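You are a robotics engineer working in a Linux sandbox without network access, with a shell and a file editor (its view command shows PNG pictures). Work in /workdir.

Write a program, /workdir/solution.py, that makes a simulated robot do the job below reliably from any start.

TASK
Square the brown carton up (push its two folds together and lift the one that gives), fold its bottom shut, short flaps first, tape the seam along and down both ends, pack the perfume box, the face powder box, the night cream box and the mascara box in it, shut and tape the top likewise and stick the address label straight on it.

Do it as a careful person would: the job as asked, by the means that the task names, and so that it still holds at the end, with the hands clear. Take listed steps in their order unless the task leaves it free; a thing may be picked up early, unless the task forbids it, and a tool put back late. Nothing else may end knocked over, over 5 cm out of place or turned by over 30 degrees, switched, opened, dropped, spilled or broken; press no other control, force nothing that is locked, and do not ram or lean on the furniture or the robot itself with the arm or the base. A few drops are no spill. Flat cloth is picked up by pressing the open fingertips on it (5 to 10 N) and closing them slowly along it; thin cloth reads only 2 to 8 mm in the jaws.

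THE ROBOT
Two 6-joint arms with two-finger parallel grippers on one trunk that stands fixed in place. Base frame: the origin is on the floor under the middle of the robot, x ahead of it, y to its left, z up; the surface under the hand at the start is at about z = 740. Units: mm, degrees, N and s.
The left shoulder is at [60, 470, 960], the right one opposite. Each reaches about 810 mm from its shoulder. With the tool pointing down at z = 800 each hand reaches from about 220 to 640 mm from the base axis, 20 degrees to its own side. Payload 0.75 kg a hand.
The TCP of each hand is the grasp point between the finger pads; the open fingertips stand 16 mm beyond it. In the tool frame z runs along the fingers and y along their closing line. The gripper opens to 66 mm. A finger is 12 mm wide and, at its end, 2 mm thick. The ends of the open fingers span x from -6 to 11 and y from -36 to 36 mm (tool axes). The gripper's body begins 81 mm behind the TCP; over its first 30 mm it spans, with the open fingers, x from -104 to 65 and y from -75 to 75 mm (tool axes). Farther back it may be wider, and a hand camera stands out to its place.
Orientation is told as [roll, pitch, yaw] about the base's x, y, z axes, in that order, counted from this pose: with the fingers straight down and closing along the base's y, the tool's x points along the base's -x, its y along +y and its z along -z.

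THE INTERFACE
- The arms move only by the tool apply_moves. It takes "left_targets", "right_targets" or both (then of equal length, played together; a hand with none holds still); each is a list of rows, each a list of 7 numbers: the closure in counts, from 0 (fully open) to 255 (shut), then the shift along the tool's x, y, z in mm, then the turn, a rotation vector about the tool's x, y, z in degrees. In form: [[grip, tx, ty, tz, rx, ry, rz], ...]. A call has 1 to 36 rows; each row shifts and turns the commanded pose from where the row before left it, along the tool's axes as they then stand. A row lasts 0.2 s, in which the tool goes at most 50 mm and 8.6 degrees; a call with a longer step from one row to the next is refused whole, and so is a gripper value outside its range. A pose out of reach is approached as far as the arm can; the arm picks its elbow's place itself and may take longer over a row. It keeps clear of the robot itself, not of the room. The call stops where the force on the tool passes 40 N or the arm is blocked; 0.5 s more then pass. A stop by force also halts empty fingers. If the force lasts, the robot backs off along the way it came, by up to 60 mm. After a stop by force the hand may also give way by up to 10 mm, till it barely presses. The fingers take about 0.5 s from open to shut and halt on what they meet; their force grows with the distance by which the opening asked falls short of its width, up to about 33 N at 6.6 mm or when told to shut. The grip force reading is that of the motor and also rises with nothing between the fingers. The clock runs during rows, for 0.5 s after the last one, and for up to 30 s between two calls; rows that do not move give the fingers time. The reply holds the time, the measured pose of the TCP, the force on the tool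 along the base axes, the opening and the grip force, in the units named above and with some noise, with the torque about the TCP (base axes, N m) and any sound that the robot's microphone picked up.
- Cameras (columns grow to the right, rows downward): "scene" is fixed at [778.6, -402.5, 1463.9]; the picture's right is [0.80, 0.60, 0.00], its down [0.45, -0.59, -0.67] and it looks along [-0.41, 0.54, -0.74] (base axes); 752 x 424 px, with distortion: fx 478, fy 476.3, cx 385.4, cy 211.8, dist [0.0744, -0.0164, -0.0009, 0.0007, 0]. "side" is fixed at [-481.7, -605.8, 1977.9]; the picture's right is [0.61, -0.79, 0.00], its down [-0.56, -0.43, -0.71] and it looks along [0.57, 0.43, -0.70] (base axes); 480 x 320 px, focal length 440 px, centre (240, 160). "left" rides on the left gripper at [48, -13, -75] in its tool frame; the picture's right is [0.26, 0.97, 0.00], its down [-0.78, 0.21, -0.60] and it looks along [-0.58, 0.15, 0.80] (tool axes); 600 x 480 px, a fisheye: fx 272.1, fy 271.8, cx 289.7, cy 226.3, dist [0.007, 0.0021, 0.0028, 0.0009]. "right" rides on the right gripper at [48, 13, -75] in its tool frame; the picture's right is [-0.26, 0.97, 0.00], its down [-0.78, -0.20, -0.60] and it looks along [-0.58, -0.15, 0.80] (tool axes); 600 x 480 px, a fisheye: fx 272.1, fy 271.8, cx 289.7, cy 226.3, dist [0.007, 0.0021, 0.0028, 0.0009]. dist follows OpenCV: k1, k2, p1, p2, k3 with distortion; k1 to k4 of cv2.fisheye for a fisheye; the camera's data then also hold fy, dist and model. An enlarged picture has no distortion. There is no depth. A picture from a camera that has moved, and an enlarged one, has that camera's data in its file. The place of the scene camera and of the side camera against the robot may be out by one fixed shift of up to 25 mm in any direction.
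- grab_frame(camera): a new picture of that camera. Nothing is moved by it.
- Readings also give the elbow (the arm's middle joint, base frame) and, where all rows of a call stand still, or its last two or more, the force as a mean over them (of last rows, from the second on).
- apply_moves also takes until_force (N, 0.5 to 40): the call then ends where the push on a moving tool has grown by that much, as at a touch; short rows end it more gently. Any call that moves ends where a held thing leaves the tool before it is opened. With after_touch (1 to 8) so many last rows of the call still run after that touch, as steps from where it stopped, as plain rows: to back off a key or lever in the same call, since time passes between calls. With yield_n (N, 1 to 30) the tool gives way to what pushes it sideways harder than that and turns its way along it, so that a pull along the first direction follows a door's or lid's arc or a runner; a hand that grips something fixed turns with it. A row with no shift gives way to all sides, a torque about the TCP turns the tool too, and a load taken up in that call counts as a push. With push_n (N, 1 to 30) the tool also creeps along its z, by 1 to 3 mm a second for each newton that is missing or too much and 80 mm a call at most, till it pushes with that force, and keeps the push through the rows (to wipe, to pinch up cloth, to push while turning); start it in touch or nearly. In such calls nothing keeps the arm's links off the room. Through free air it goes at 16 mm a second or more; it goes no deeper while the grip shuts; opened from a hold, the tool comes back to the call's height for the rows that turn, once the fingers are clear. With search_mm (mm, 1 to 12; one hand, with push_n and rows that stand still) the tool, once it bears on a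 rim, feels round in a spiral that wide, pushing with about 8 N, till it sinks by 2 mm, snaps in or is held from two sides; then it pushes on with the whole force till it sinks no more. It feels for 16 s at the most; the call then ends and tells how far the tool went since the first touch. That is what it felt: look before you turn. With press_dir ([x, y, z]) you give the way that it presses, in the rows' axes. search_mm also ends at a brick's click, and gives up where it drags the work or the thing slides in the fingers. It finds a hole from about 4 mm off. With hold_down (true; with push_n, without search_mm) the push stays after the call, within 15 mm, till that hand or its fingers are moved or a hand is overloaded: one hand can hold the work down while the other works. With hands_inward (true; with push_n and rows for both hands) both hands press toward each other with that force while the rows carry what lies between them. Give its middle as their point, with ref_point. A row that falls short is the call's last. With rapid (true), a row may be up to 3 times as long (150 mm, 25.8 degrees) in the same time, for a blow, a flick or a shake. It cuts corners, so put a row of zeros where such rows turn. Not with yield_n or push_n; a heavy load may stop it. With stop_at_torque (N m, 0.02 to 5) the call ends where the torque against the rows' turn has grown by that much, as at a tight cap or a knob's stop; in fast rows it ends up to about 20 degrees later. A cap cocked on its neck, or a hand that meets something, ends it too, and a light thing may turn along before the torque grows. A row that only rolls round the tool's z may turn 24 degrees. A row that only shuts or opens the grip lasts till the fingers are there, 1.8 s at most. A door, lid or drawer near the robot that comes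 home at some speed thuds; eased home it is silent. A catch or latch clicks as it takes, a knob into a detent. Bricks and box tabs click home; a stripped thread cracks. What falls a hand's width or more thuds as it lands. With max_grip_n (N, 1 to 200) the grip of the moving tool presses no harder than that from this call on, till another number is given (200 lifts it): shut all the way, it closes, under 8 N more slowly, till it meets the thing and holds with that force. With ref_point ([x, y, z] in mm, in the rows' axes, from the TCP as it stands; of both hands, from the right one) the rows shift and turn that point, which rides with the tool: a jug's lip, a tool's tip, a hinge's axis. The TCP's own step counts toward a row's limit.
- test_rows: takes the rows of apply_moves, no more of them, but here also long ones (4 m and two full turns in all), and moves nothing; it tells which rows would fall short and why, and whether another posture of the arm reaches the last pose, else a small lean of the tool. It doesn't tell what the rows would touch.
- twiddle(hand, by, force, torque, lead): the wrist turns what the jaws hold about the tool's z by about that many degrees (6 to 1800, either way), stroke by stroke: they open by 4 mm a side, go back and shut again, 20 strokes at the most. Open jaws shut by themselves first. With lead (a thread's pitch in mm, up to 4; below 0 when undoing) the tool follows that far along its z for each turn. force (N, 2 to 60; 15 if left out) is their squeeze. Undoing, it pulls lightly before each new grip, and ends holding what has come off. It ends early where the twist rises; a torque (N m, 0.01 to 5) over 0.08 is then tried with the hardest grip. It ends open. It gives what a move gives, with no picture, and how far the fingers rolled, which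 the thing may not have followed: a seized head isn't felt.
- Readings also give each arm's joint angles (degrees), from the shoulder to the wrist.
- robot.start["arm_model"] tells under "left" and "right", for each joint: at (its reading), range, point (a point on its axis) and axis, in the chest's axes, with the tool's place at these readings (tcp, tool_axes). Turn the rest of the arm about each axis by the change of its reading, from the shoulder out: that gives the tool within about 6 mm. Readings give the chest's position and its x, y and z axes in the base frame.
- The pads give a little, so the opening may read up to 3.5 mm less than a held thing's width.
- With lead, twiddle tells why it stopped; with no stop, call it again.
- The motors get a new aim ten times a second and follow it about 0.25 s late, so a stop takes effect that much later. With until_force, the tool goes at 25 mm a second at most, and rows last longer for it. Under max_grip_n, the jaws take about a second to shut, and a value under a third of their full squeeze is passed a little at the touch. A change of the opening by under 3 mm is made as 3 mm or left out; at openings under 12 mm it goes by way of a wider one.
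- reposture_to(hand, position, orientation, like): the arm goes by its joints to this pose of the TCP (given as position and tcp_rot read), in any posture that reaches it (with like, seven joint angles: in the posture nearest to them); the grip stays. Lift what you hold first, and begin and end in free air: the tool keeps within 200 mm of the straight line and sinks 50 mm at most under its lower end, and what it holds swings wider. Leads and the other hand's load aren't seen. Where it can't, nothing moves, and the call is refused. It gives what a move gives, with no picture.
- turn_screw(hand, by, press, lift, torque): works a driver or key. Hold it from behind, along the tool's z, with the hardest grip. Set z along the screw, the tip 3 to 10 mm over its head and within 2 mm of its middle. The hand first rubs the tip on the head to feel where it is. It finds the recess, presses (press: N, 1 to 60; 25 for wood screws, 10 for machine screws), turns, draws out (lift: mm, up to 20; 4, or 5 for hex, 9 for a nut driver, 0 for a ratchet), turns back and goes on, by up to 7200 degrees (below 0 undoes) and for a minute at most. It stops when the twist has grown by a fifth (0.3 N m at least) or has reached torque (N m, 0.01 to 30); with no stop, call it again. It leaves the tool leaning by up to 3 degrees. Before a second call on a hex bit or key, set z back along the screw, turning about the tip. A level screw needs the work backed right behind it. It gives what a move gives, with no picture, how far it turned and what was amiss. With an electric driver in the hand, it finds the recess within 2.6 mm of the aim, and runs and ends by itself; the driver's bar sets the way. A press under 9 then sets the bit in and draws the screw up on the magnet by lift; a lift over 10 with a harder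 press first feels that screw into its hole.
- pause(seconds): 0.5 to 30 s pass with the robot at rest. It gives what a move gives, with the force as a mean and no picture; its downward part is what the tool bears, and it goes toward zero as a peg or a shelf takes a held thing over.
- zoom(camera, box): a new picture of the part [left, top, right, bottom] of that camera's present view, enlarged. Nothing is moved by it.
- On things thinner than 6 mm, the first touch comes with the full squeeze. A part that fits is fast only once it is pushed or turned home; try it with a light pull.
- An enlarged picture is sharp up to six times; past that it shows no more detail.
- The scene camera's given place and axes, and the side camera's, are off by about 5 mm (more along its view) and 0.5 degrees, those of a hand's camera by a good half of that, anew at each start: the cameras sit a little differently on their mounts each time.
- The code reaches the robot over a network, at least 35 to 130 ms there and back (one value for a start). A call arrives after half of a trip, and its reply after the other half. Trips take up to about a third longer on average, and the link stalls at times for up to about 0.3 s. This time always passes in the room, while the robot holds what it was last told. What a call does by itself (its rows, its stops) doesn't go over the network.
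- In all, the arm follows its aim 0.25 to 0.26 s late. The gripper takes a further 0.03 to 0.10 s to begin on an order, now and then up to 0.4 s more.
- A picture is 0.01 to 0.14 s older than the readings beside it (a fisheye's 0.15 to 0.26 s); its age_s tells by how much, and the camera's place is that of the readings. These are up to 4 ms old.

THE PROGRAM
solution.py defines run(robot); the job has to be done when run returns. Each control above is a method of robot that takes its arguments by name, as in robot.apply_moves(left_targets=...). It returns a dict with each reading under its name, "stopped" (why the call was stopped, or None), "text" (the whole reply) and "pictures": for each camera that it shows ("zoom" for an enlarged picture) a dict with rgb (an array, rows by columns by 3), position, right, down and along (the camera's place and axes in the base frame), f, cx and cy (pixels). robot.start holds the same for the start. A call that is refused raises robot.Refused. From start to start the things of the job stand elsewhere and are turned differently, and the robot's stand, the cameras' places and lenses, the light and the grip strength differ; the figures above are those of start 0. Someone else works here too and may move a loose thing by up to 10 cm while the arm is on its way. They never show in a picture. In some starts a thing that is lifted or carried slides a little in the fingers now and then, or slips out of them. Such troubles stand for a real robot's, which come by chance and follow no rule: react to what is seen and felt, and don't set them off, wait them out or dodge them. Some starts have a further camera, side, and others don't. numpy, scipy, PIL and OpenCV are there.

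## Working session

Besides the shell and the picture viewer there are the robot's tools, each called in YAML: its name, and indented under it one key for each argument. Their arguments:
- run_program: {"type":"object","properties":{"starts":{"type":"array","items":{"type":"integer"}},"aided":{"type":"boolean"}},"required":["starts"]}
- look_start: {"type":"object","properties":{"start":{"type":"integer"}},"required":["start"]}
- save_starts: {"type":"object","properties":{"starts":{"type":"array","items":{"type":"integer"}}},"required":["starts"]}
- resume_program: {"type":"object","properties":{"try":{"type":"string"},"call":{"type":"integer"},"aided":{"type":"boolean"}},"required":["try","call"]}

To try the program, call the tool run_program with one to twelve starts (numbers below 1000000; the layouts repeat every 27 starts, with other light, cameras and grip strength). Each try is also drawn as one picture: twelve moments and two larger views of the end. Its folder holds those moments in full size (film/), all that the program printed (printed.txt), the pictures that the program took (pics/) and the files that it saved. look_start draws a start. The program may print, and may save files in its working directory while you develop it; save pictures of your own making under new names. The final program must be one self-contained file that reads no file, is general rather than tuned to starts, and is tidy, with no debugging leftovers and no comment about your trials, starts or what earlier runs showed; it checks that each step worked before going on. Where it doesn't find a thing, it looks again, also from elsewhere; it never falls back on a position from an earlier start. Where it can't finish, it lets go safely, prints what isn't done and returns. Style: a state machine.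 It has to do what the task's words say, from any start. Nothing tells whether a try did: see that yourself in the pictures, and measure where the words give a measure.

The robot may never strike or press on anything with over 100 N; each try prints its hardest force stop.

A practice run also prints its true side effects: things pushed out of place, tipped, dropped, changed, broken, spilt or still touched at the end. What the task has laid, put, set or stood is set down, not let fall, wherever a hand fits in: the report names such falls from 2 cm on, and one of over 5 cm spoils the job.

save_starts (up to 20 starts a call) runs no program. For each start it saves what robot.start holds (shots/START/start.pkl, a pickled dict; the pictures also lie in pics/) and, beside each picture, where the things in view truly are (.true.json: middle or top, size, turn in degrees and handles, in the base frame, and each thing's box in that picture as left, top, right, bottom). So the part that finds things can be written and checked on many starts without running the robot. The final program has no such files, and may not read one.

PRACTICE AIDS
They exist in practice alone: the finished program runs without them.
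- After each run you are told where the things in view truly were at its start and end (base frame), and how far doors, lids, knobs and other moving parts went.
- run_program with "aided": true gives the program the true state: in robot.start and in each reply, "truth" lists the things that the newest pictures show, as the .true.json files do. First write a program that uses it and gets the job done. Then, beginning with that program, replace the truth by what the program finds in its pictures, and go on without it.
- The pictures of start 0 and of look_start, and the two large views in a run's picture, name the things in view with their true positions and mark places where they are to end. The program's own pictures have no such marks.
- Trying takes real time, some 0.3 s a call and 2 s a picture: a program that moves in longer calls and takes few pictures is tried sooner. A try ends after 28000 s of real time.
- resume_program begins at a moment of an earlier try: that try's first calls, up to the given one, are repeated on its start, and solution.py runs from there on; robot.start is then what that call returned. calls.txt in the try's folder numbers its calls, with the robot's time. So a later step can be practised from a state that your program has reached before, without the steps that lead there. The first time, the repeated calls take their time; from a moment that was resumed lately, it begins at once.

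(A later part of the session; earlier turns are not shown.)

```bash
cd /workdir; rm -f runs/157_start234/snap_*; mkdir -p /tmp/dev_bear && cp dev/p_5ways.py dev/p_6job.py /tmp/dev_bear/; cp /tmp/dev_bak_156/p_5ways.py /tmp/dev_bak_156/p_6job.py dev/; sed -n 1,330p dev/p_6job.py
```

```text
# ---------------------------------------------------------------- the job

TRIES = 5      # of one state
BACK_TO = {"find_things": "survey", "clear": "search_box", "square": "check_square", "square_on": "check_square",
           "overbend": "check_square", "stand_up": "check_square", "hold_short_flaps": "fold_short_flaps",
           "trap_short_flaps": "fold_short_flaps", "fold_long_flaps": "press_left_flap", "shut_lid": "press_left_flap",
           "aim_gun": "put_gun_back", "start_tape": "put_gun_back", "run_tape": "put_gun_back", "check_tape": "press_left_flap",
           "pack": "search_box", "lay_label": "take_label", "pin_label": "take_label", "check_label": "take_label"}
"""Where the job is taken up again after a state has failed, if not at that state."""


class Job:
    """The state machine: each state does one step, checks it and names the next state."""

    def __init__(self, robot):
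        self.rig = Rig(robot)
        self.left, self.right = self.rig.arms
        self.room = Room(self.rig)
        self.scout = Scout(self.rig, self.room)
        self.state = self.again = "survey"
        self.troubles, self.strokes = Counter(), 0
        self.holding, self.taken = dict.fromkeys(self.rig.arms), {}
        self.boxes, self.sought, self.piles = {}, None, Counter()
        self.to_do = ["square the carton up", "shut and tape its bottom", *["pack the " + name for name in PACKING],
                      "shut and tape its top", "stick the label straight on it"]

    def advance(self):
        state = self.state
        self.room.leeway = 4 + 4 * self.troubles[state]
        try:
            self.state = getattr(self, state)()
        except (Trouble, self.rig.robot.Refused) as why:
            print("%s: %s" % (state, why))
            self.troubles[state] += 1
            if state != "back_off":
                self.again = BACK_TO.get(state, state) if self.troubles[state] < TRIES else "give_up"
            self.state = "back_off" if self.troubles["back_off"] + self.troubles["give_up"] < 2 * TRIES else "done"

    def tick(self, step):
        self.to_do = [other for other in self.to_do if other != step]
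        self.troubles.clear()

    def back_off(self):
        """After a step that failed, put a box or the carton back and get the hands off the work, unless they are needed."""
        for arm in self.rig.arms:
            name, held = self.holding[arm], arm.grip == SHUT and arm.width > 0.8
            if name == "gun" and held:
                self.rig.move(arm, arm.pose.shifted(max(TABLE + 330 - arm.pose.p[2], 0) * EZ), step=15)
            elif name in self.taken and held:
                self.put_back(arm)
            elif name not in ("lid", "right flap", "label"):
                if name in self.boxes:
                    self.note_box(self.boxes[name].at(place_of(arm.pose)))
                elif name:
                    self.room.blocks[name] = self.taken[name][1]
                self.holding[arm], self.room.carried[arm], arm.load = None, np.zeros((0, 4)), NO_LOAD
                if arm.pose.p[2] < TABLE + 260:
                    if arm.grip > 200:
                        self.rig.set_grip({arm: opening(arm.width + 14)})
                    ways = [way for way in (arm.pose.back(35), arm.pose.back(35).shifted(40 * EZ)) if arm.slack(way) > 3]
                    self.rig.move(arm, arm.goal, *ways, step=15)
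        return self.again

    def put_back(self, arm):
        """Set what the hand holds down where it was taken."""
        name = self.holding[arm]
        hand, thing = self.taken[name]
        self.room.enter(arm, [from_above(hand, 50)], None, tuple(self.room.blocks)[1:])
        self.rig.move(arm, hand, step=6)
        self.let_go(arm, arm.width + 14, hand.back(45))
        self.room.blocks[name] = thing

    def give_up(self):
        """Put the gun back, let go of the lid and get both hands clear."""
        self.put_gun_back()
        self.holding[self.right] = None
        self.back_off()
        return "finish"

    def finish(self):
        self.scout.park(*self.rig.arms)
        return "done"

    def take_up(self, arm, name, hand, height):
        """Lift the thing that the hand has gripped at this pose."""
        thing = self.room.blocks.pop(name)
        self.holding[arm], self.taken[name] = name, (hand, thing)
        self.room.carried[arm] = placed(hand.inv(), thinned(balls_of(getattr(thing, "blocks", [thing])), 18))
        self.rig.move(arm, hand.shifted(height * EZ), step=15)

    def let_go(self, arm, width, *ways, step=15):
        self.rig.set_grip({arm: opening(width)})
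        self.holding[arm], self.room.carried[arm] = None, np.zeros((0, 4))
        self.rig.move(arm, *ways, step=step)

    # ---- finding out where things are

    def survey(self):
        self.room.blocks.update(things=Block(Pose((700, 0, TABLE)), (1000, 3000, 200)),
                                poster=Block(Pose((880, 0, 900)), (400, 3000, 400)), wall=wall_beyond(620))
        round_carton, beside = self.scout.survey()
        self.flat, shares = calibrate(self.rig.arms, round_carton)
        print("flat", self.flat, shares.min())  # DEV
        for arm in self.rig.arms:
            arm.q_goal = arm.q + arm.offset
            if sum(s.arm is arm and share > 0.6 for s, share in zip(round_carton, shares)) < 6:
                raise Trouble("the pictures of the flat carton do not agree")
        self.sights = round_carton + beside
        for s in self.sights:
            s.place()
        return "find_things"

    def find_things(self):
        sights, blocks = self.sights, self.room.blocks
        edge, end = table_ends(sights)
        area = vec(edge + 8, end - 1080), vec(520, 1070)

        def sure(name, found, least):
            print(name, getattr(found[0], "place", found[0]), round(found[1], 2))  # DEV
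            if found[1] < least:
                raise Trouble("the %s is not to be seen" % name)
            return found[0]

        self.gun = self.gun_home = lying(sure("tape gun", find_gun(sights, area), 0.3), GUN_Z)
        self.label = sure("label", find_label(sights, area), 0.25)
        known = {"carton": flat_carton(lying(self.flat)), "gun": gun_blocks(self.gun), "feeder": feeder_blocks(self.label)}
        for name in BOXES:
            self.boxes[name] = sure(name, Box(name).found(sights, sum(known.values(), []), area), 0.4)
            known[name] = [self.boxes[name]]
        del blocks["things"], blocks["poster"]
        blocks.update(clutter=Clutter(sights, sum(known.values(), []), edge, end), gun=Group(known["gun"]),
                      feeder=Group(known["feeder"]), wall=wall_beyond(end))
        self.plan = Plan(self.rig, self.room, edge, self.flat, self.gun)
        blocks.update(self.boxes, carton=Group(known["carton"]))
        self.sights = []
        return "clear"

    def note_box(self, box):
        self.boxes[box.name] = self.room.blocks[box.name] = box

    @property
    def lies_flat(self):
        return "square the carton up" in self.to_do

    def search_box(self):
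        """Look for the box last handled, round where it was and then all over the table; it may have fallen on its side."""
        blocks, name = self.room.blocks, self.sought
        last, then = self.boxes[name].foot.p, "clear" if self.lies_flat else "pack"
        others = [box for box in self.boxes.values() if box.name != name] + blocks["gun"].blocks + blocks["feeder"].blocks
        others.append(blocks["clutter"])
        levels = [(TABLE, others + blocks["carton"].blocks)] + [(ON_FLAT, others)] * self.lies_flat
        blocks[name] = Block(Pose(last), (260, 260, 100))
        near = [last], (last[:2] - 170, vec(340, 340))
        all_over = [(x, y, TABLE) for y in (-220, 50, 300, 500) for x in (400, 560)], (vec(self.plan.edge, -400), vec(480, 1080))
        over_carton, sights = not self.lies_flat and np.abs(self.carton.inv() @ last)[:2].max() < 130, []
        for targets, area in (near, all_over):
            for target in targets:
                arm = self.left if target[1] > 30 else self.right
                with suppress(Trouble):
                    sights += self.scout.look_round([arm], target, ((10, 150), (35, 100), (35, -150)), 280)
            if not sights:
                continue
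            finds = [Box(name, z=z, tipped=tipped).found(sights, taken, area) for z, taken in levels for tipped in (False, True)]
            print("   search", name, *["%s %.2f" % (b.place.round(), s) for b, s in finds])  # DEV
            finds = [(box, share) for box, share in finds if box.z == TABLE or blocks["carton"].distance(box.foot.p) < 10]
            box, share = max(finds, key=lambda find: find[1] - 0.05 * find[0].tipped)
            if share > 0.42:
                self.note_box(box)
                return then
            if over_carton and self.note_packed(name, *self.scout.look_round([self.left], self.carton.p, ((15, 110),))):
                return then
        raise Trouble("the %s is not to be seen" % name)

    def measure_carton(self, sights, shape, guess, spread):
        """Fit the carton's shape to the pictures, and keep clear of it from now on."""
        x, share, error = fit(sights, shape, guess, spread, "card", (16, 10, 6, 3))
        print("   carton", x, round(share, 2), error)  # DEV
        if share < 0.75:
            x, share, error = fit(sights, shape, search_carton(sights, shape, guess), spread, "card", (16, 10, 6, 3))
            print("   carton searched", x, round(share, 2), error)  # DEV
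        if share < 0.6 or error[:3].max() > 3:
            raise Trouble("the carton is not as it should be")
        self.room.blocks["carton"] = Group(shape(x))
        return x

    # ---- handling the boxes

    def reach_box(self, arm, box, paths, grip):
        """Go to the beginning of the best of these paths at a box and measure that anew; returns the path's number and the box."""
        but = (box.name, "table", "carton") if self.lies_flat else (box.name, "table")
        rank = self.room.enter(arm, [[box.foot @ pose for pose in path] for path in paths], grip, but)
        seen, share = box.fitted([self.scout.shot(arm)])
        print("   box", box.name, seen.place - box.place, round(share, 2))  # DEV
        if share < 0.45:
            raise Trouble("the %s is not where it was" % box.name)
        self.note_box(seen)
        return rank, seen

    def take_box(self, arm, box, grips):
        """Pick a box up with the best of these grips; returns that one's number."""
        rank, box = self.reach_box(arm, box, [head_on(grip, 90) for grip in grips], opening(box.jaws))
        hand = box.foot @ grips[rank]
        self.rig.settle({arm: hand.back(38)})
        self.rig.move(arm, hand, step=10)
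        self.rig.set_grip({arm: SHUT}, 12)
        self.check_held(arm, box)
        self.take_up(arm, box.name, hand, 50)
        return rank

    @staticmethod
    def check_held(arm, box):
        if not -6 < arm.width - box.size[1] < 3:
            raise Trouble("the %s is not in the %s hand" % (box.name, arm.name))

    def set_box(self, arm, box, grip, height=45.0):
        """Set the held box down so that it is this one."""
        hand = box.foot @ grip
        self.room.enter(arm, [from_above(hand, height)], None)
        self.rig.settle({arm: hand.shifted(0.25 * height * EZ)}, 2.0)
        self.rig.move(arm, hand.shifted(-EZ), step=5)
        self.check_held(arm, box)
        self.let_go(arm, box.size[1] + 14, hand.back(25), hand.back(25).shifted((height - 15) * EZ))
        self.note_box(box)
        self.troubles.clear()

    def relay_place(self, box, grip):
        """Where on the flat carton the right hand can set a box so that the left one reaches it."""
        places = [place_of(lying(self.flat) @ lying((x, y, 0), 0)) * (1, 1, 0) + (0, 0, 90) for x in (-70, 0, 70) for y in range(-125, 126, 25)]
        return max((box.at(place, ON_FLAT) for place in places),
                   key=lambda b: min(self.right.slack(b.foot @ grip), self.left.slack(b.foot @ spun(box_grip(b, 30), 180))))

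    def shove_box(self, arm, box, paths):
        """Draw or push a box that lies too far off, or too near something, to be gripped as it is."""
        rank, box = self.reach_box(arm, box, paths, SHUT)
        self.pushed = ([b for p, b in getattr(Plan, "tried", []) if p is paths[rank]] + [box.at(box.place + box.foot.R @ (paths[rank][-2].p - paths[rank][1].p))])[0]; print("   pushed to", self.pushed.place)  # DEV
        above, *hands = [box.foot @ pose for pose in paths[rank]]
        self.rig.settle({arm: above.shifted(-20 * EZ)})
        self.rig.move(arm, *hands, step=6)

    def fetch(self, box):
        """Take a box one step toward a place where it can wait: shove it, hand it over or set it there; returns the next state."""
        left, right, self.sought = self.left, self.right, box.name
        room = {arm: self.plan.grip_room(arm, box) for arm in (left, right)}
        arm = left if room[left] > min(room[right], 6) else right
        if room[arm] < 0:
            arm = left if box.place[1] > 0 else right
        self.scout.park(right if arm is left else left)
        shoves = room[arm] < 0 and (self.plan.draws(arm, box) or self.plan.pushes(arm, box))
        if shoves:
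            self.count_stroke("the %s does not budge" % box.name)
            self.shove_box(arm, box, shoves)
            return "search_box"
        facing = bearing(arm, box.place) - box.place[2]
        ways = list(product(box_grips(box), sorted(box.turns, key=lambda turn: abs(wrap(turn - facing)))))
        if arm is right:
            ways = [(grip, turn) for grip, turn in ways if arm.slack(self.relay_place(box, grip).foot @ grip) > 15]
        grip, _ = ways[self.take_box(arm, box, [spun(*way) for way in ways])]
        self.set_box(arm, self.plan.waiting_place(box, grip) if arm is left else self.relay_place(box, grip), grip)
        return self.state

    def count_stroke(self, or_else):
        """Keep a step that is repeated till it has worked from going on for ever."""
        self.strokes += 1
        if self.strokes % 14 == 0:
            raise Trouble(or_else)

    def clear(self):
        """Move the boxes that are in the way or out of the left hand's reach."""
        for box in sorted(self.boxes.values(), key=lambda box: (-box.z, -box.place[1])):
            if box.z > TABLE or min(self.plan.waiting_room(box)) < 3:
                return self.fetch(box)
        self.strokes = 0
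        return "drag"

    # ---- squaring the carton up

    def drag(self):
        """Slide the flat carton to where there is room to square it."""
        sights = self.scout.look_round(self.rig.arms, (*self.flat[:2], TABLE), [(25, 110)], 320)
        place = max((find_flat(s) for s in sights), key=lambda found: found[2])[0]
        self.flat = self.measure_carton(sights, lambda x: flat_carton(lying(x)), turn_to_slit(sights, place), (10, 10, 5))
        stops = [end for _, end in self.plan.drag_legs(self.flat)]
        self.count_stroke("the flat carton does not follow the fingers")
        if np.abs((stops[-1] - self.flat) * (1, 1, 3)).max() < 3 + self.strokes:
            self.strokes = 0
            return "square"
        self.stroke(self.flat, next((stop for stop in stops if np.abs((stop - self.flat) * (1, 1, 3)).max() > 18), stops[-1]))
        return "drag"

    def stroke(self, start, end):
        """Press two fingertips on the flat carton and move it; a single one can only shift it."""
        rig, tracks = self.rig, {}
        offsets = {arm: drag_offset(arm, start, end) for arm in rig.arms}
        slack = {arm: drag_slack(arm, start, end) for arm in rig.arms}
        if min(slack.values()) < -1:
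            offsets, end = {max(slack, key=slack.get): np.zeros(3)}, vec(*end[:2], start[2])
        for arm, offset in offsets.items():
            options = [dragging(arm, start, end, offset, lean) for lean in (13, 3)]
            tracks[arm] = options[self.room.enter(arm, [from_above(t[0], 40) + t[1:] for t in options], SHUT)]
        rig.move_all({arm: [track[0].shifted(4 * EZ)] for arm, track in tracks.items()}, 12)
        rig.play({arm: track[:1] * 3 + track[1:] + track[-1:] for arm, track in tracks.items()},
                 pushes={arm: [(-newtons * EZ, TIP) for newtons in (2, 4, 5)] + sliding(track, 5) for arm, track in tracks.items()})
        print("   stroke", start, end, *[(arm.pose.p - track[-1].p, arm.force) for arm, track in tracks.items()])  # DEV
        self.flat, self.room.blocks["carton"] = end, Group(flat_carton(lying(end)))
        rig.move_all({arm: [track[-1].shifted(d * EZ) for d in (4, 40)] for arm, track in tracks.items()}, 15)

    def at_folds(self, key, **where):
        return {arm: lying(self.flat) @ pose for arm, pose in zip(self.rig.arms, squaring(key, **where))}

    def fold_tips(self):
        """How far along the flat carton both hands' fingertips are, and how high."""
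        return vec([lying(self.flat).inv() @ arm.pose @ tip for arm, tip in zip(self.rig.arms, FOLD_TIPS)]).T[1:]

    def press_folds(self, keys, least=0.0, **where):
        harder = 1.3 if self.troubles["square"] else 1.0
        forces = [(0, -max(harder * key[1], least), -3) for key in keys], [(0, harder * key[1], -key[2]) for key in keys]
        self.rig.play({arm: [self.at_folds(key, **where)[arm] for key in keys] for arm in self.rig.arms},
                      pushes={arm: [(lying(self.flat).R @ force, tip) for force in pushes]
                              for arm, pushes, tip in zip(self.rig.arms, forces, FOLD_TIPS)})

    def reach_folds(self, keys, jaws, **where):
        """Bring both hands to just above the carton's folds."""
        hands = self.at_folds(keys[0], **where)
        for arm, width in zip(hands, (0, jaws)):
            self.room.enter(arm, [from_above(hands[arm]) + [self.at_folds(key)[arm] for key in keys]], opening(width))
        self.rig.settle({arm: pose.shifted(14 * EZ) for arm, pose in hands.items()}, 1.5)
        self.room.blocks["carton"] = Group([block for shear in (2, 45, 90) for block in flat_carton(lying(self.flat), shear)])
        return hands
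```

```bash
cd /workdir; sed -n 330,640p dev/p_6job.py
```

```text
        return hands

    def square(self):
        """Push the carton's folds together and lift the right one, till its walls have been past square."""
        rig, left, press, slack = self.rig, self.left, self.press_folds, (2, 0, *SQUARING[0][2:])
        outside = self.reach_folds(SQUARING, FOLD_JAWS, folds=(177, -176))
        rig.play({arm: sample(arm.goal, [pose] * 3, 4) for arm, pose in outside.items()},
                 pushes={arm: (-6 * EZ, tip) for arm, tip in zip(rig.arms, FOLD_TIPS)})
        along, heights = self.fold_tips()
        if np.any(heights > (8, 13)):
            raise Trouble("a finger has landed on the carton")
        where = dict(rests=heights, folds=along[1] + vec(342, 0))
        for newtons in (3, 5, 7, 9, 11, 13):
            rig.move(left, self.at_folds(slack, **where)[left], step=2, push=(lying(self.flat).R @ (0, -newtons, -3), CORNER))
            if np.ptp(self.fold_tips()[0]) < 345:
                break
        press(stepped([slack, SQUARING[0]], 8), newtons + 1, **where)
        print("   met", newtons, where, *self.fold_tips())  # DEV
        where["folds"] = self.fold_tips()[0]
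        if np.ptp(where["folds"]) < 330:
            raise Trouble("a finger has slipped off its fold")
        for keys in (SQUARING[:3], SQUARING[2:4]):
            press(stepped(keys, 6) + keys[-1:], **where)
        closer = np.ptp(where["folds"]) - np.hypot(*np.ptp(self.fold_tips(), axis=1))
        print("   closer", closer, self.fold_tips()[1])  # DEV
        if not 5 < closer < 24:
            press(stepped([SQUARING[3], SQUARING[0], slack], 8), **where)
            raise Trouble("the carton did not give")
        press(stepped(SQUARING[3:], 5) + SQUARING[-1:], **where)
        return "overbend"

    def square_on(self):
        """Push a carton that stands half open on past square, with its lifted fold between the right fingers."""
        keys = [key for key in SQUARING if key[0] > self.shear + 5]
        keys.insert(0, (self.shear, 0, 0, *keys[0][3:]))
        self.reach_folds(keys, 26, folds=(178, -178))
        self.rig.move_all({arm: [pose] for arm, pose in self.at_folds(keys[0], folds=(175, -159)).items()}, 4)
        self.press_folds(stepped(keys, 6) + keys[-1:], folds=(175, -159))
        return "overbend"

    def overbend(self):
        """Let the left hand take the carton over from above and press it far past square, so that it springs back to it."""
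        rig, left, right, frame, fold = self.rig, self.left, self.right, lying(self.flat), self.fold_tips()[0, 0]
        print("   top", *self.fold_tips())  # DEV

        def press(keys):
            rig.play({left: [frame @ overbending(key, fold) for key in keys]},
                     pushes={left: [(frame.R @ (0, along, -down), TIP) for _, along, down, _ in keys]})

        rig.move(left, *[frame @ pose for pose in round_the_top(fold)], step=15)
        tell("L round")  # DEV
        press(stepped([(104, 0, 0, 25), (104, 0, 0, 0), OVERBENDING[0]], 4))
        tell("L on"); print("   hands", frame.inv() @ left.pose @ vec(10, 0, 16), frame.inv() @ right.pose @ FOLD_TIPS[1], left.force, right.force)  # DEV
        rig.move(right, right.goal.back(15), right.goal.back(60), step=10)
        tell("R off"); print("   hands", frame.inv() @ left.pose @ vec(10, 0, 16), frame.inv() @ right.pose @ FOLD_TIPS[1], left.force, right.force)  # DEV
        press(stepped(OVERBENDING[:4], 5))
        print("   over", frame.inv() @ left.pose @ vec(10, 0, 16))  # DEV
        press(stepped(OVERBENDING[3:], 5))
        return "check_square"

    def check_square(self):
        """Measure how far the lying carton stands open."""
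        def shape(x):
            return carton_blocks(lying_middle(lying(x), x[3]), x[3], (x[4], 0, 0, 0))

        sights = self.scout.look_round(self.rig.arms, lying(self.flat) @ vec(0, 70, 70), [(30, 110), (50, 170, 30)], 320)
        spread = 12, 12, 6, 15, 3
        guess = max(((*self.flat, shear, 0) for shear in (85, 65, 45, 25, 2)), key=lambda x: fit(sights, shape, x, spread, "card", (16, 8, 3))[1])
        x = self.measure_carton(sights, shape, guess, spread)
        self.flat, self.shear, self.flaps = x[:3], x[3], vec(x[4], 0, 0, 0)
        self.count_stroke("the carton does not stay square")
        return "drag" if self.shear < 10 else "square_on" if self.shear < 70 else "stand_up"

    def stand_up(self):
        """Take the carton by its upper bottom flap and stand it on its top flaps."""
        rig, right = self.rig, self.right
        grip, path = lifting(right, self.flat, self.shear, self.flaps[RIGHT])
        self.room.enter(right, [path], opening(36), ("carton", "table", "deck"))
        _, before, hand, _ = path
        rig.settle({right: before})
        self.grip_flap(right, hand)
        self.take_up(right, "carton", hand, 130)
        self.carton = lying(self.plan.station, TABLE + ON_FLAPS)
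        stood = self.carton @ grip
        self.room.enter(right, [from_above(stood, 90)], None)
        self.check_flap(right)
        tell('hanging')  # DEV
        rig.move(right, stood, step=8)
        self.let_go(right, 24, stood.shifted(50 * EZ))
        self.room.blocks["carton"] = Group(carton_blocks(self.carton))
        self.stance, self.flaps = Pose(ON_FLAPS * EZ), np.zeros(4)
        self.tick("square the carton up")
        return "crease_flaps"

    def grip_flap(self, arm, hand):
        self.rig.move(arm, hand, step=10)
        self.rig.set_grip({arm: SHUT})
        self.check_flap(arm)

    @staticmethod
    def check_flap(arm):
        print("   flap", arm.width)  # DEV
        if not 0.8 < arm.width < 7:
            raise Trouble("the flap is not in the %s hand" % arm.name)

    # ---- shutting the carton

    @property
    def turned(self):
        """Whether the carton has been turned over, so that its top flaps are the open ones."""
        return self.stance.p[2] < ON_FLAPS

    def see_carton(self, arms, views=((30, 110), (55, 170, 30)), down=()):
        """Measure where the carton is and how its flaps stand, some of which should be down; returns the pictures."""
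        down = np.isin(ALL_FLAPS, down)
        sights = self.scout.look_round(arms, self.carton @ (30 * EZ), views, 330)
        x = self.measure_carton(sights, lambda x: carton_blocks(lying(x) @ self.stance, x[3], x[4:], [90 * self.turned] * 4),
                                (*place_of(self.carton @ self.stance.inv()), self.shear, *np.where(down, 90, self.flaps)),
                                (10, 10, 5, 3, *np.where(down, 3, 12)))
        self.carton, self.shear, self.flaps = lying(x) @ self.stance, x[3], np.where(down, self.flaps, x[4:])
        check_carton(self)  # DEV
        if np.any(x[4:][down] < 80):
            raise Trouble("the flaps are not down")
        return sights

    def press(self, rows):
        """Play rows of a pose and a push of the fingertips, both in the carton's frame."""
        self.rig.play({arm: [self.carton @ pose for pose, _ in steps] for arm, steps in rows.items()},
                      pushes={arm: [(self.carton.R @ force, TIP) for _, force in steps] for arm, steps in rows.items()})

    def enter(self, arm, poses, grip):
        """Go to the first of these poses of the carton's frame, so that the arm can follow them all."""
        self.room.enter(arm, [[self.carton @ pose for pose in poses]], grip)

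    def enter_any(self, arm, path, choices, grip):
        """The same for the path of the first choice that suits the arm; returns that choice."""
        return choices[self.room.enter(arm, [[self.carton @ pose for pose in path(choice)] for choice in choices], grip)]

    def move(self, arm, *poses, **options):
        self.rig.move(arm, *[self.carton @ pose for pose in poses], **options)

    def push_flap(self, arm, hand, which, start, end, newtons):
        """Push a flap on, with as much force as it takes, while the other hand's grip bears the sideways push; returns the force."""
        holder = self.right if arm is self.left else self.left
        angles = [*np.linspace(start, end, int(abs(end - start) / 9) + 2), end]
        for leg in zip(angles, angles[1:]):
            tips = [self.carton @ hand(angle) for angle in np.linspace(*leg, 3)[1:]]
            way = self.carton.R @ into_flap(which, leg[1], 1.0)
            self.rig.play({arm: tips, holder: [holder.goal]},
                          pushes={arm: (newtons * way, TIP), holder: (newtons * way * (-1, -1, 0), holder.goal.inv() @ tips[-1] @ TIP)})
            behind = arm.goal @ TIP - arm.pose @ TIP + (holder.pose.p - holder.goal.p) * (1, 1, 0)
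            print(" %d:%.1f(%d,%d)" % (leg[1], newtons, (arm.goal @ TIP - arm.pose @ TIP) @ way, (holder.pose.p - holder.goal.p) @ way), end="")  # DEV
            newtons = np.clip(newtons + behind @ way / 6, -14, 14)
        return newtons

    @staticmethod
    def check_arrived(or_else, *arms):
        if any(arm.pose.gap(arm.goal)[0] > 14 for arm in arms):
            raise Trouble(or_else)

    def note_flaps(self, *angles):
        self.flaps = vec(angles)
        self.room.blocks["carton"] = Group(carton_blocks(self.carton, self.shear, angles, [90 * self.turned] * 4))

    def crease_flaps(self):
        """Bend each short flap between the fingers; a push on them as they are would shear the carton flat."""
        rig, left = self.rig, self.left
        self.see_carton(rig.arms)
        for which in (NEAR, FAR):
            if self.flaps[which] > SPRUNG - 5:
                continue
            angles = np.r_[np.linspace(self.flaps[which], CREASED, 9), np.linspace(CREASED, SPRUNG, 4)]
            grips = [creasing(which, angle, self.shear) for angle in angles]
            self.enter(left, [grips[0].back(55), *grips, grips[-1].back(55)], opening(40))
            self.grip_flap(left, self.carton @ grips[0])
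            self.carton = lying(self.plan.station, self.carton.p[2]) @ Pose(6 * EX * (not self.turned))      # folding draws the empty one back
            self.move(left, grips[0], step=5, turn=2)
            self.press({left: [(grip, -2 * EZ) for grip in grips]})
            report(self, "creased")  # DEV
            self.let_go(left, 26, self.carton @ grips[-1].back(55))
            self.note_flaps(*np.where(np.arange(4) == which, SPRUNG, self.flaps))
        return "fold_short_flaps"

    def fold_short_flaps(self):
        """Fold both short flaps at once."""
        rig, left, right = self.rig, self.left, self.right
        self.see_carton(rig.arms)
        self.carton, self.shear = self.carton @ Pose(R=rot((self.shear - 90) / 2 * EZ)), 90.0
        hands = {left: (FAR, on_far_flap, OPEN), right: (NEAR, on_near_flap, SHUT)}
        keys = {}
        for arm, (which, hand, grip) in hands.items():
            start = self.flaps[which]
            self.enter(arm, from_above(hand(start, 22), 45) + [hand(a) for a in (start, 50, 105)], grip)
            self.move(arm, hand(start, 22), step=15)
            keys[arm] = [(start, 8, 0), (start, 0, 0), *[(max(a, start), 0, n) for a, n in FOLDING]]
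        rig.settle({arm: self.carton @ hand(self.flaps[which], 8) for arm, (which, hand, _) in hands.items()}, 1.5)
        self.press({arm: [(hand(angle, off), into_flap(which, angle, newtons)) for angle, off, newtons in stepped(keys[arm], 4)]
                    for arm, (which, hand, _) in hands.items()})
        report(self, "short")  # DEV
        self.flaps[[FAR, NEAR]] = HALF_OPEN
        return "hold_short_flaps"

    def hold_short_flaps(self):
        """Slide the left hand along till it has a finger on each short flap, which frees the right one."""
        left, right, back = self.left, self.right, 0.0
        holding = [(on_near_flap(100), vec(1, 0, -3.5))]

        def overlaps():
            edges = flap_edges(self.scout.shot(left), Pose(left.pose @ TIP, self.carton.R))
            print("   edges", edges)  # DEV
            return 35 - edges * (-1, 1)

        for _ in range(5):
            ahead = np.clip(np.nan_to_num(overlaps()[1] - 5), -20, 20)
            if abs(ahead) < 1.5:
                break
            self.press({left: [(on_far_flap(88, 0, back + t * ahead), -vec(np.sign(ahead), 0, 1)) for t in np.linspace(0, 1, 8)], right: holding})
            back += ahead
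        self.press({left: [(on_far_flap(92, 0, back), -down * EZ) for down in (1, 2, 3, 4)]})
        self.move(right, on_near_flap(92, 12), on_near_flap(92, 12).back(70), step=12)
        report(self, "R off")  # DEV
        if not np.all(np.abs(overlaps() - 5) < 9):
            raise Trouble("a short flap has come up")
        self.carton = self.carton.shifted(self.carton.R @ ((13 - back) * EX))
        self.see_carton([right], down=(FAR, NEAR))
        return "trap_short_flaps"

    def trap_short_flaps(self):
        """Fold the right flap far enough to keep the short ones down."""
        rig, left, right = self.rig, self.left, self.right
        start = self.flaps[RIGHT]

        def path(lean):
            return head_on(flap_grip(RIGHT, start, lean=lean), 65) + [flap_grip(RIGHT, angle, lean=lean) for angle in (38, TRAPPING)]

        self.lean = self.enter_any(right, path, (60, 55, 50, 45, 65, 70), opening(30))
        self.grip_flap(right, self.carton @ path(self.lean)[1])
        self.bend_right_flap(start, TRAPPING)
        report(self, "right 65")  # DEV
        self.check_flap(right)
        rig.move(left, left.goal.shifted(15 * EZ), left.goal.shifted(95 * EZ), step=12)
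        self.note_flaps(AJAR, 88, self.flaps[LEFT], 88)
        return "fold_long_flaps"

    def bend_right_flap(self, start, end):
        self.move(self.right, *[flap_grip(RIGHT, angle, lean=self.lean) for angle in np.linspace(start, end, 8)], turn=3)

    def reach_left_flap(self):
        """Bring the left hand up to the left flap; returns that flap's angle."""
        start = self.flaps[LEFT]
        self.enter(self.left, from_above(on_left_flap(start, 30), 45) + [on_left_flap(a) for a in (start, 50, 90)], SHUT)
        self.move(self.left, on_left_flap(start, 30), step=15)
        self.move(self.left, on_left_flap(start), step=5)
        return start

    def fold_long_flaps(self):
        """Fold the left flap down, while the right hand steadies the carton by the right one and makes way with it."""
        left, right = self.left, self.right
        start = self.reach_left_flap()
        newtons = self.push_flap(left, on_left_flap, LEFT, start, max(start, 30), 2.0 if self.turned else 5.0)
        report(self, "left")  # DEV
        self.check_arrived("the left flap does not give", left)
        self.bend_right_flap(TRAPPING, 38)
        self.push_flap(left, on_left_flap, LEFT, max(start, 30), 80, newtons)
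        self.press({left: [(on_left_flap(angle), -7 * EZ) for angle in (83, 87, 90)], right: [(self.carton.inv() @ right.goal, 0 * EZ)]})
        report(self, "left")  # DEV
        self.check_arrived("the left flap does not go down", left)
        self.flaps[LEFT] = HALF_OPEN
        self.carton = self.carton.shifted((right.pose.p - right.goal.p) * (1, 1, 0))
        self.let_go(right, 18, right.goal.back(70))
        report(self, "R out")  # DEV
        self.note_flaps(AJAR, 90, HALF_OPEN, 90)
        return "shut_lid"

    def press_left_flap(self):
        """Press the left flap down again, after the long flaps have been let go without tape on them."""
        self.see_carton(self.rig.arms, down=(FAR, NEAR))
        if self.flaps[LEFT] < 25:
            self.flaps[RIGHT] = AJAR
            return "trap_short_flaps"
        keys = stepped([(self.reach_left_flap(), 0), (90, 2), (90, 7)], 6)
        self.press({self.left: [(on_left_flap(angle), -newtons * EZ) for angle, newtons in keys]})
        return "shut_lid"

    def shut_lid(self):
        """Push the right flap down and hold both long flaps with the right hand."""
        rig, left, right = self.rig, self.left, self.right

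        def path(along):
            return [straddling(22, along).back(30), *[straddling(angle, along) for angle in (22, 45, 70, 90)], self.beside_seam]

        along = self.enter_any(right, path, (50, 35, 20), OPEN)
        self.move(right, straddling(22, along), step=12)
        keys = stepped([(22, 0), (45, 1), (70, 6), (90, 14), (90, 14)], 5)
        self.press({right: [(straddling(angle, along), -newtons * EZ) for angle, newtons in keys]})
        self.flaps[RIGHT] = max(self.flaps[RIGHT], HALF_OPEN)
        self.check_arrived("the flaps do not go down", right)
        rig.move(left, left.goal.back(20), left.goal.back(70), step=15)
        report(self, "held")  # DEV
        self.see_carton([left], ((30, 110), (55, 170, 30), (45, 60, -30)), ALL_FLAPS)
        self.holding[right] = "lid"
        return "take_gun"

    @property
    def beside_seam(self):
        """Where the right hand can hold the carton while the gun runs over it."""
        return next((pose for pose in map(beside_seam, (10, -10, -30)) if self.right.slack(self.carton @ pose) > 12), beside_seam(-50))

    # ---- taping

    def note_gun(self, pose):
```

```bash
cd /workdir; sed -n 890,1090p dev/p_6job.py; grep -n "def fitted" -A22 dev/p_*.py
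```

```text
        print("   tongs", [frames[0].inv() @ arm.pose @ TIP for arm in rig.arms])  # DEV
        if abs(np.linalg.norm(self.left.pose @ TIP - self.right.pose @ TIP) - WIDTH - 2 * CARD) > 12:
            raise Trouble("the carton is not between the hands")
        carry([(frame, 0, 12) for frame in frames + frames[-1:]])
        print("   tongs", [frames[-1].inv() @ arm.pose @ TIP for arm in rig.arms])  # DEV
        carry([(frames[-1], *key) for key in stepped([(0, 12), (0, 0), (22, 0)], 4)])
        self.stance = righting(0)
        self.carton = lying(self.plan.turning) @ self.stance
        self.note_flaps(0, 0, 0, 0)
        return "set_upright"

    def set_upright(self):
        """Take the carton by a top flap and stand it on its bottom."""
        rig, left = self.rig, self.left
        self.see_carton(rig.arms, ((30, 110), (45, 170, 30)))
        start, grip = place_of(self.carton @ self.stance.inv()), righting_grip(self.flaps[LEFT])
        hands = [lying(start + share * (self.plan.station - start)) @ righting(share) @ grip for share in np.linspace(0, 1, 33)]
        self.room.enter(left, [[hands[0].back(50), *hands[::4]]], opening(40))
        self.grip_flap(left, hands[0])
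        rig.play({left: hands})
        self.check_flap(left)
        self.stance = Pose(ON_BOTTOM * EZ)
        self.carton = lying(self.plan.station) @ self.stance
        self.move(left, grip, push=(-2 * EZ, TIP))
        report(self, "upright")  # DEV
        self.note_flaps(*self.flaps)
        return "spread_flaps"

    def spread_flaps(self):
        """Bend both long flaps outward, to make room for the hand, while the left hand has hold of the left one."""
        left, right = self.left, self.right
        if left.grip != SHUT:
            self.see_carton(self.rig.arms)
            self.enter(left, head_on(righting_grip(self.flaps[LEFT]), 50) + [righting_grip(SPREAD)], opening(40))
            self.grip_flap(left, self.carton @ righting_grip(self.flaps[LEFT]))
        start = self.flaps[RIGHT]
        hand = self.enter_any(right, lambda hand: from_above(hand(start, 18), 55) + [hand(angle) for angle in (start, WIDE, SPREAD)],
                              [partial(spreading, way) for way in SPREADING], SHUT)
        self.move(right, hand(start, 18), step=12)
        self.move(right, hand(start), step=4)
        self.push_flap(right, hand, RIGHT, start, SPREAD, -5.0)
        report(self, "right out")  # DEV
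        self.press({left: [(righting_grip(angle), -2 * EZ) for angle in np.linspace(self.flaps[LEFT], SPREAD - 10, 18)]})
        report(self, "left out")  # DEV
        easing = np.linspace(0, 1, 10)
        self.press({left: [(righting_grip(angle), 0 * EZ) for angle in SPREAD + easing * (WIDE - SPREAD)],
                    right: [(hand(SPREAD + t * (WIDE - SPREAD), 12 * t), 0 * EZ) for t in easing]})
        self.move(right, hand(WIDE, 12).shifted(50 * EZ), step=12)
        self.let_go(left, 30, self.carton @ righting_grip(WIDE).back(70))
        self.note_flaps(WIDE, 0, WIDE, 0)
        return "pack"

    def pack(self):
        """Put the next box into the carton."""
        name = self.sought = next((name for name in PACKING if name in self.boxes), None)
        if name is None:
            return "crease_flaps"
        box, along = self.boxes[name], PACKING[name][0]
        if not self.piles:
            self.see_carton(self.rig.arms)
        if self.plan.packing_room(box) < -3:
            self.count_stroke("there is no room to take the " + name)
            return self.fetch(box)
        foot = self.carton @ Pose((along, 0, FLOOR + max(self.piles[along], 17 - box.size[2] / 2)))
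        self.take_box(self.left, box, [packing_grip(box, turn) for turn in box.turns])
        self.set_box(self.left, box.at(place_of(foot), foot.p[2]), packing_grip(box), self.carton.p[2] + 135 - foot.p[2])
        if not self.note_packed(name, self.scout.shot(self.left)):
            raise Trouble("the %s is not in the carton" % name)
        return "pack"

    def note_packed(self, name, sight):
        """Whether the picture shows this box inside the carton; if so, it is ticked off."""
        box, inside = self.boxes[name], self.carton @ level((-85, -55), (170, 110), 4.0, 0)
        shown = sight.shows(box.colour, inside) * (sight.pick(sight.hidden, sight.project(inside)) == 0)
        print("   inside", name, round(16 * shown.sum() / box.size[0] / box.size[1], 2))  # DEV
        if 4.0 ** 2 * shown.sum() < 0.5 * box.size[0] * box.size[1]:
            return False
        self.piles[PACKING[name][0]] += box.size[2]
        del self.boxes[name], self.room.blocks[name]
        self.tick("pack the " + name)
        return True

    # ---- the label

    def see_label(self):
        """Measure where the label hangs off its feeder, which may have been moved."""
        middle = vec(*self.label[:2], LABEL_Z)
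        sights = self.scout.look_round([self.right], middle, ((15, 150), (30, 100)), 230)
        place, share, _ = fit_label(sights, self.label)
        print("   label", place - self.label, round(share, 2))  # DEV
        if share < 0.4:
            sights += self.scout.look_round([self.right], middle, ((10, 150), (35, 100), (35, -150), (35, 40)), 300)
            place, share = find_label(sights, (middle[:2] - 170, vec(340, 340)))
        if share < 0.25:
            raise Trouble("the label is not to be seen")
        self.label = place
        self.room.blocks["feeder"] = Group(feeder_blocks(place))

    def take_label(self):
        """Pinch the edge of the label that stands off the feeder, and peel it up."""
        rig, right = self.rig, self.right
        if self.holding[right]:
            return "lay_label"
        self.see_label()
        label = lying(self.label, LABEL_Z)
        sides = [side for side in product((0, 20, -10, -20, 35, -35), (1, -1))
                 if right.courses([self.carton @ hand for hand in labelling(label_grip(0, *side))])]
        ways = [(lean, *side) for lean in (18, 26, 34, 42) for side in sides]
        paths = [[*head_on(label @ label_grip(*way), 42), label @ label_grip(*way, 45)] for way in ways]
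        rank = self.room.enter(right, paths, opening(27), ("feeder",))
        self.label_grip, (_, hand, lifted) = label_grip(0, *ways[rank][1:]), paths[rank]
        rig.settle({right: hand.back(25)})
        rig.move(right, hand, step=6)
        self.hold_label()
        rig.move(right, hand.shifted(10 * EZ), step=3)
        rig.move(right, lifted, step=6)
        return "lay_label"

    def hold_label(self):
        self.rig.set_grip({self.right: SHUT})
        self.holding[self.right], self.room.carried[self.right] = "label", balls_of([Block(self.label_grip.inv(), LABEL)])

    def lay_label(self):
        """Set the label straight under the left hand's camera, and lay its far edge on the lid."""
        rig, left, right = self.rig, self.left, self.right
        self.scout.park(left)
        self.enter(right, labelling(self.label_grip), None)
        rig.settle({right: self.carton @ labelling(self.label_grip)[1]})
        self.swing = self.enter_any(left, lambda swing: [on_label(PIN - 25, 75, swing), on_label(PIN, 0, swing)], (0, 15, 30, 45), OPEN)
        for look in range(4):
            sight, held = self.scout.shot(left), right.pose @ self.label_grip.inv()
            x, share, _ = max((fit([sight], lambda x: [Block(held @ Pose(x[:3], rot(x[3:])), LABEL)], (*shift, 0, 0, 0, 0), (8, 8, 2, 2, 5, 10),
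                                   "white", (16, 10, 6, 3), 3.0, "not white") for shift in product((0, 8, -8), repeat=2)),
                              key=lambda found: found[1])
            print("   label in hand", x, round(share, 2))  # DEV
            if share < 0.3:
                self.holding[right] = None
                raise Trouble("the label is not in the hand")
            self.label_grip = lying(x[[0, 1, 5]], 0).inv() @ self.label_grip
            rig.settle({right: self.carton @ labelling(self.label_grip)[1]})
            if look and abs(x[5]) < 1:
                break
        self.move(right, labelling(self.label_grip)[2], step=3)
        return "pin_label"

    def pin_label(self):
        """Pin the label down with the left hand, till that is seen to be well on it, and slide the right one out."""
        left, self.steering = self.left, np.zeros(3)
        for _ in range(3):
            self.dab(PIN, 36)
            sight, beneath = self.scout.shot(left), left.pose @ on_label(PIN, 0, self.swing).inv() @ LABEL_PLACE
            place, share, _ = max((fit_label([sight], place_of(beneath @ Pose(shift * EX)), beneath.p[2] + 3, (16, 10, 6, 3))
                                   for shift in (0, 10, -10)), key=lambda found: found[1])
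            miss = vec(*(place[:2] - beneath.p[:2]), 0) * (share > 0.65)
            self.steering += self.carton.R.T @ miss
            print("   pinned", self.carton.R.T @ miss, round(share, 2))  # DEV
            if np.linalg.norm(miss) < 4:
                break
        self.let_go(self.right, 6, self.carton @ labelling(self.label_grip)[3], step=4)
        return "press_label"

    def dab(self, along, width):
        """Press the label on with both left fingertips, this far apart."""
        left, hand = self.left, on_label(along, 0, self.swing).shifted(self.steering)
        self.rig.move(left, left.goal.shifted(max(self.carton.p[2] + LID + 28 - left.goal.p[2], 0) * EZ), step=5)
        self.rig.set_grip({left: opening(width)})
        self.rig.settle({left: self.carton @ hand.shifted(12 * EZ)}, 1.5)
        self.press({left: [(hand.shifted(up * EZ), -newtons * EZ) for up, newtons in stepped([(12, 0), (0, 0), (0, 10)], 4)]})

    def press_label(self):
        for along, width in ((2, 36), (14, 36), (-12, 14), (3, 14), (16, 14)):
            self.dab(along, width)
        self.move(self.left, on_label(along, 50, self.swing), step=10)
        return "check_label"

    def check_label(self):
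        """See whether the label lies straight; if it is not on the lid at all, it has stayed on the right finger."""
        goal = self.carton @ LABEL_PLACE
        self.scout.park(self.right)
        sights = self.scout.look_round([self.left], goal.p, ((15, 60), (20, 130)), 220)
        place, share, _ = fit_label(sights, place_of(goal), goal.p[2], (14, 7, 3))
        print("   label on lid", place - place_of(goal), round(share, 2)); labelrep(self, "end")  # DEV
        if share < 0.3:
            self.hold_label()
            raise Trouble("the label is not on the lid")
        if share > 0.6 and abs(place[2] - place_of(goal)[2]) < 6:
            self.tick("stick the label straight on it")
        return "finish"


def run(robot):
    job = Job(robot)
    while job.state != "done":
        job.advance()
    print("Not done: " + "; ".join(job.to_do) if job.to_do else "The carton is packed, taped and labelled.")
dev/p_4scout.py:143:    def fitted(self, sights):
dev/p_4scout.py-144-        """The box where the pictures show it, and the share of its outline that agrees."""
dev/p_4scout.py-145-        place, share, _ = fit(sights, lambda x: [self.at(x, self.z)], self.place, (10, 10, 15),
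dev/p_4scout.py-146-                              "not " + self.ground, (9, 5, 3), 4.0, self.ground)
dev/p_4scout.py-147-        return self.at(place, self.z), share
dev/p_4scout.py-148-
dev/p_4scout.py-149-    def found(self, sights, others, area):
dev/p_4scout.py-150-        """The same after a search of this area, leaving out the other things; the share is less for what does not stand free."""
dev/p_4scout.py-151-        points = level(*area, 3.0, self.pose.p[2])
dev/p_4scout.py-152-        votes = np.mean([s.shows(self.colour, points) for s in sights], 0)
dev/p_4scout.py-153-        body, above = (solid(sights, p) * solid(sights, p, 1, self.ground) for p in (points, points + (self.size[2] / 2 + 32) * EZ))
dev/p_4scout.py-154-        for block in others:
dev/p_4scout.py-155-            body *= block.distance(points * (1, 1, 0) + (0, 0, block.pose.p[2])) > 4
dev/p_4scout.py-156-        score, best = body * (1 - above) * (0.3 + np.minimum(2 * votes, 1)), (self, 0.0)
dev/p_4scout.py-157-        for _ in range(3):
dev/p_4scout.py-158-            guess = self.at(scan(np.float32(score), area[0], 3.0, self.size[:2])[0], self.z)
dev/p_4scout.py-159-            box, share = max((guess.at(guess.place + (0, 0, turn), self.z).fitted(sights) for turn in (0, 30, -30)), key=lambda fit: fit[1])
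dev/p_4scout.py-160-            inside, round_it = box.distance(points) < 0, np.abs(box.distance(points) - 15) < 7
dev/p_4scout.py-161-            share *= min(1.2 * body[inside].sum() / (inside.sum() + 1), 1) * (1 - body[round_it].sum() / (round_it.sum() + 1)) ** 2
dev/p_4scout.py-162-            if votes[inside].sum() > 0.1 * inside.sum() and share > best[1]:
dev/p_4scout.py-163-                best = box, share
dev/p_4scout.py-164-            if best[1] > 0.75:
dev/p_4scout.py-165-                break
```

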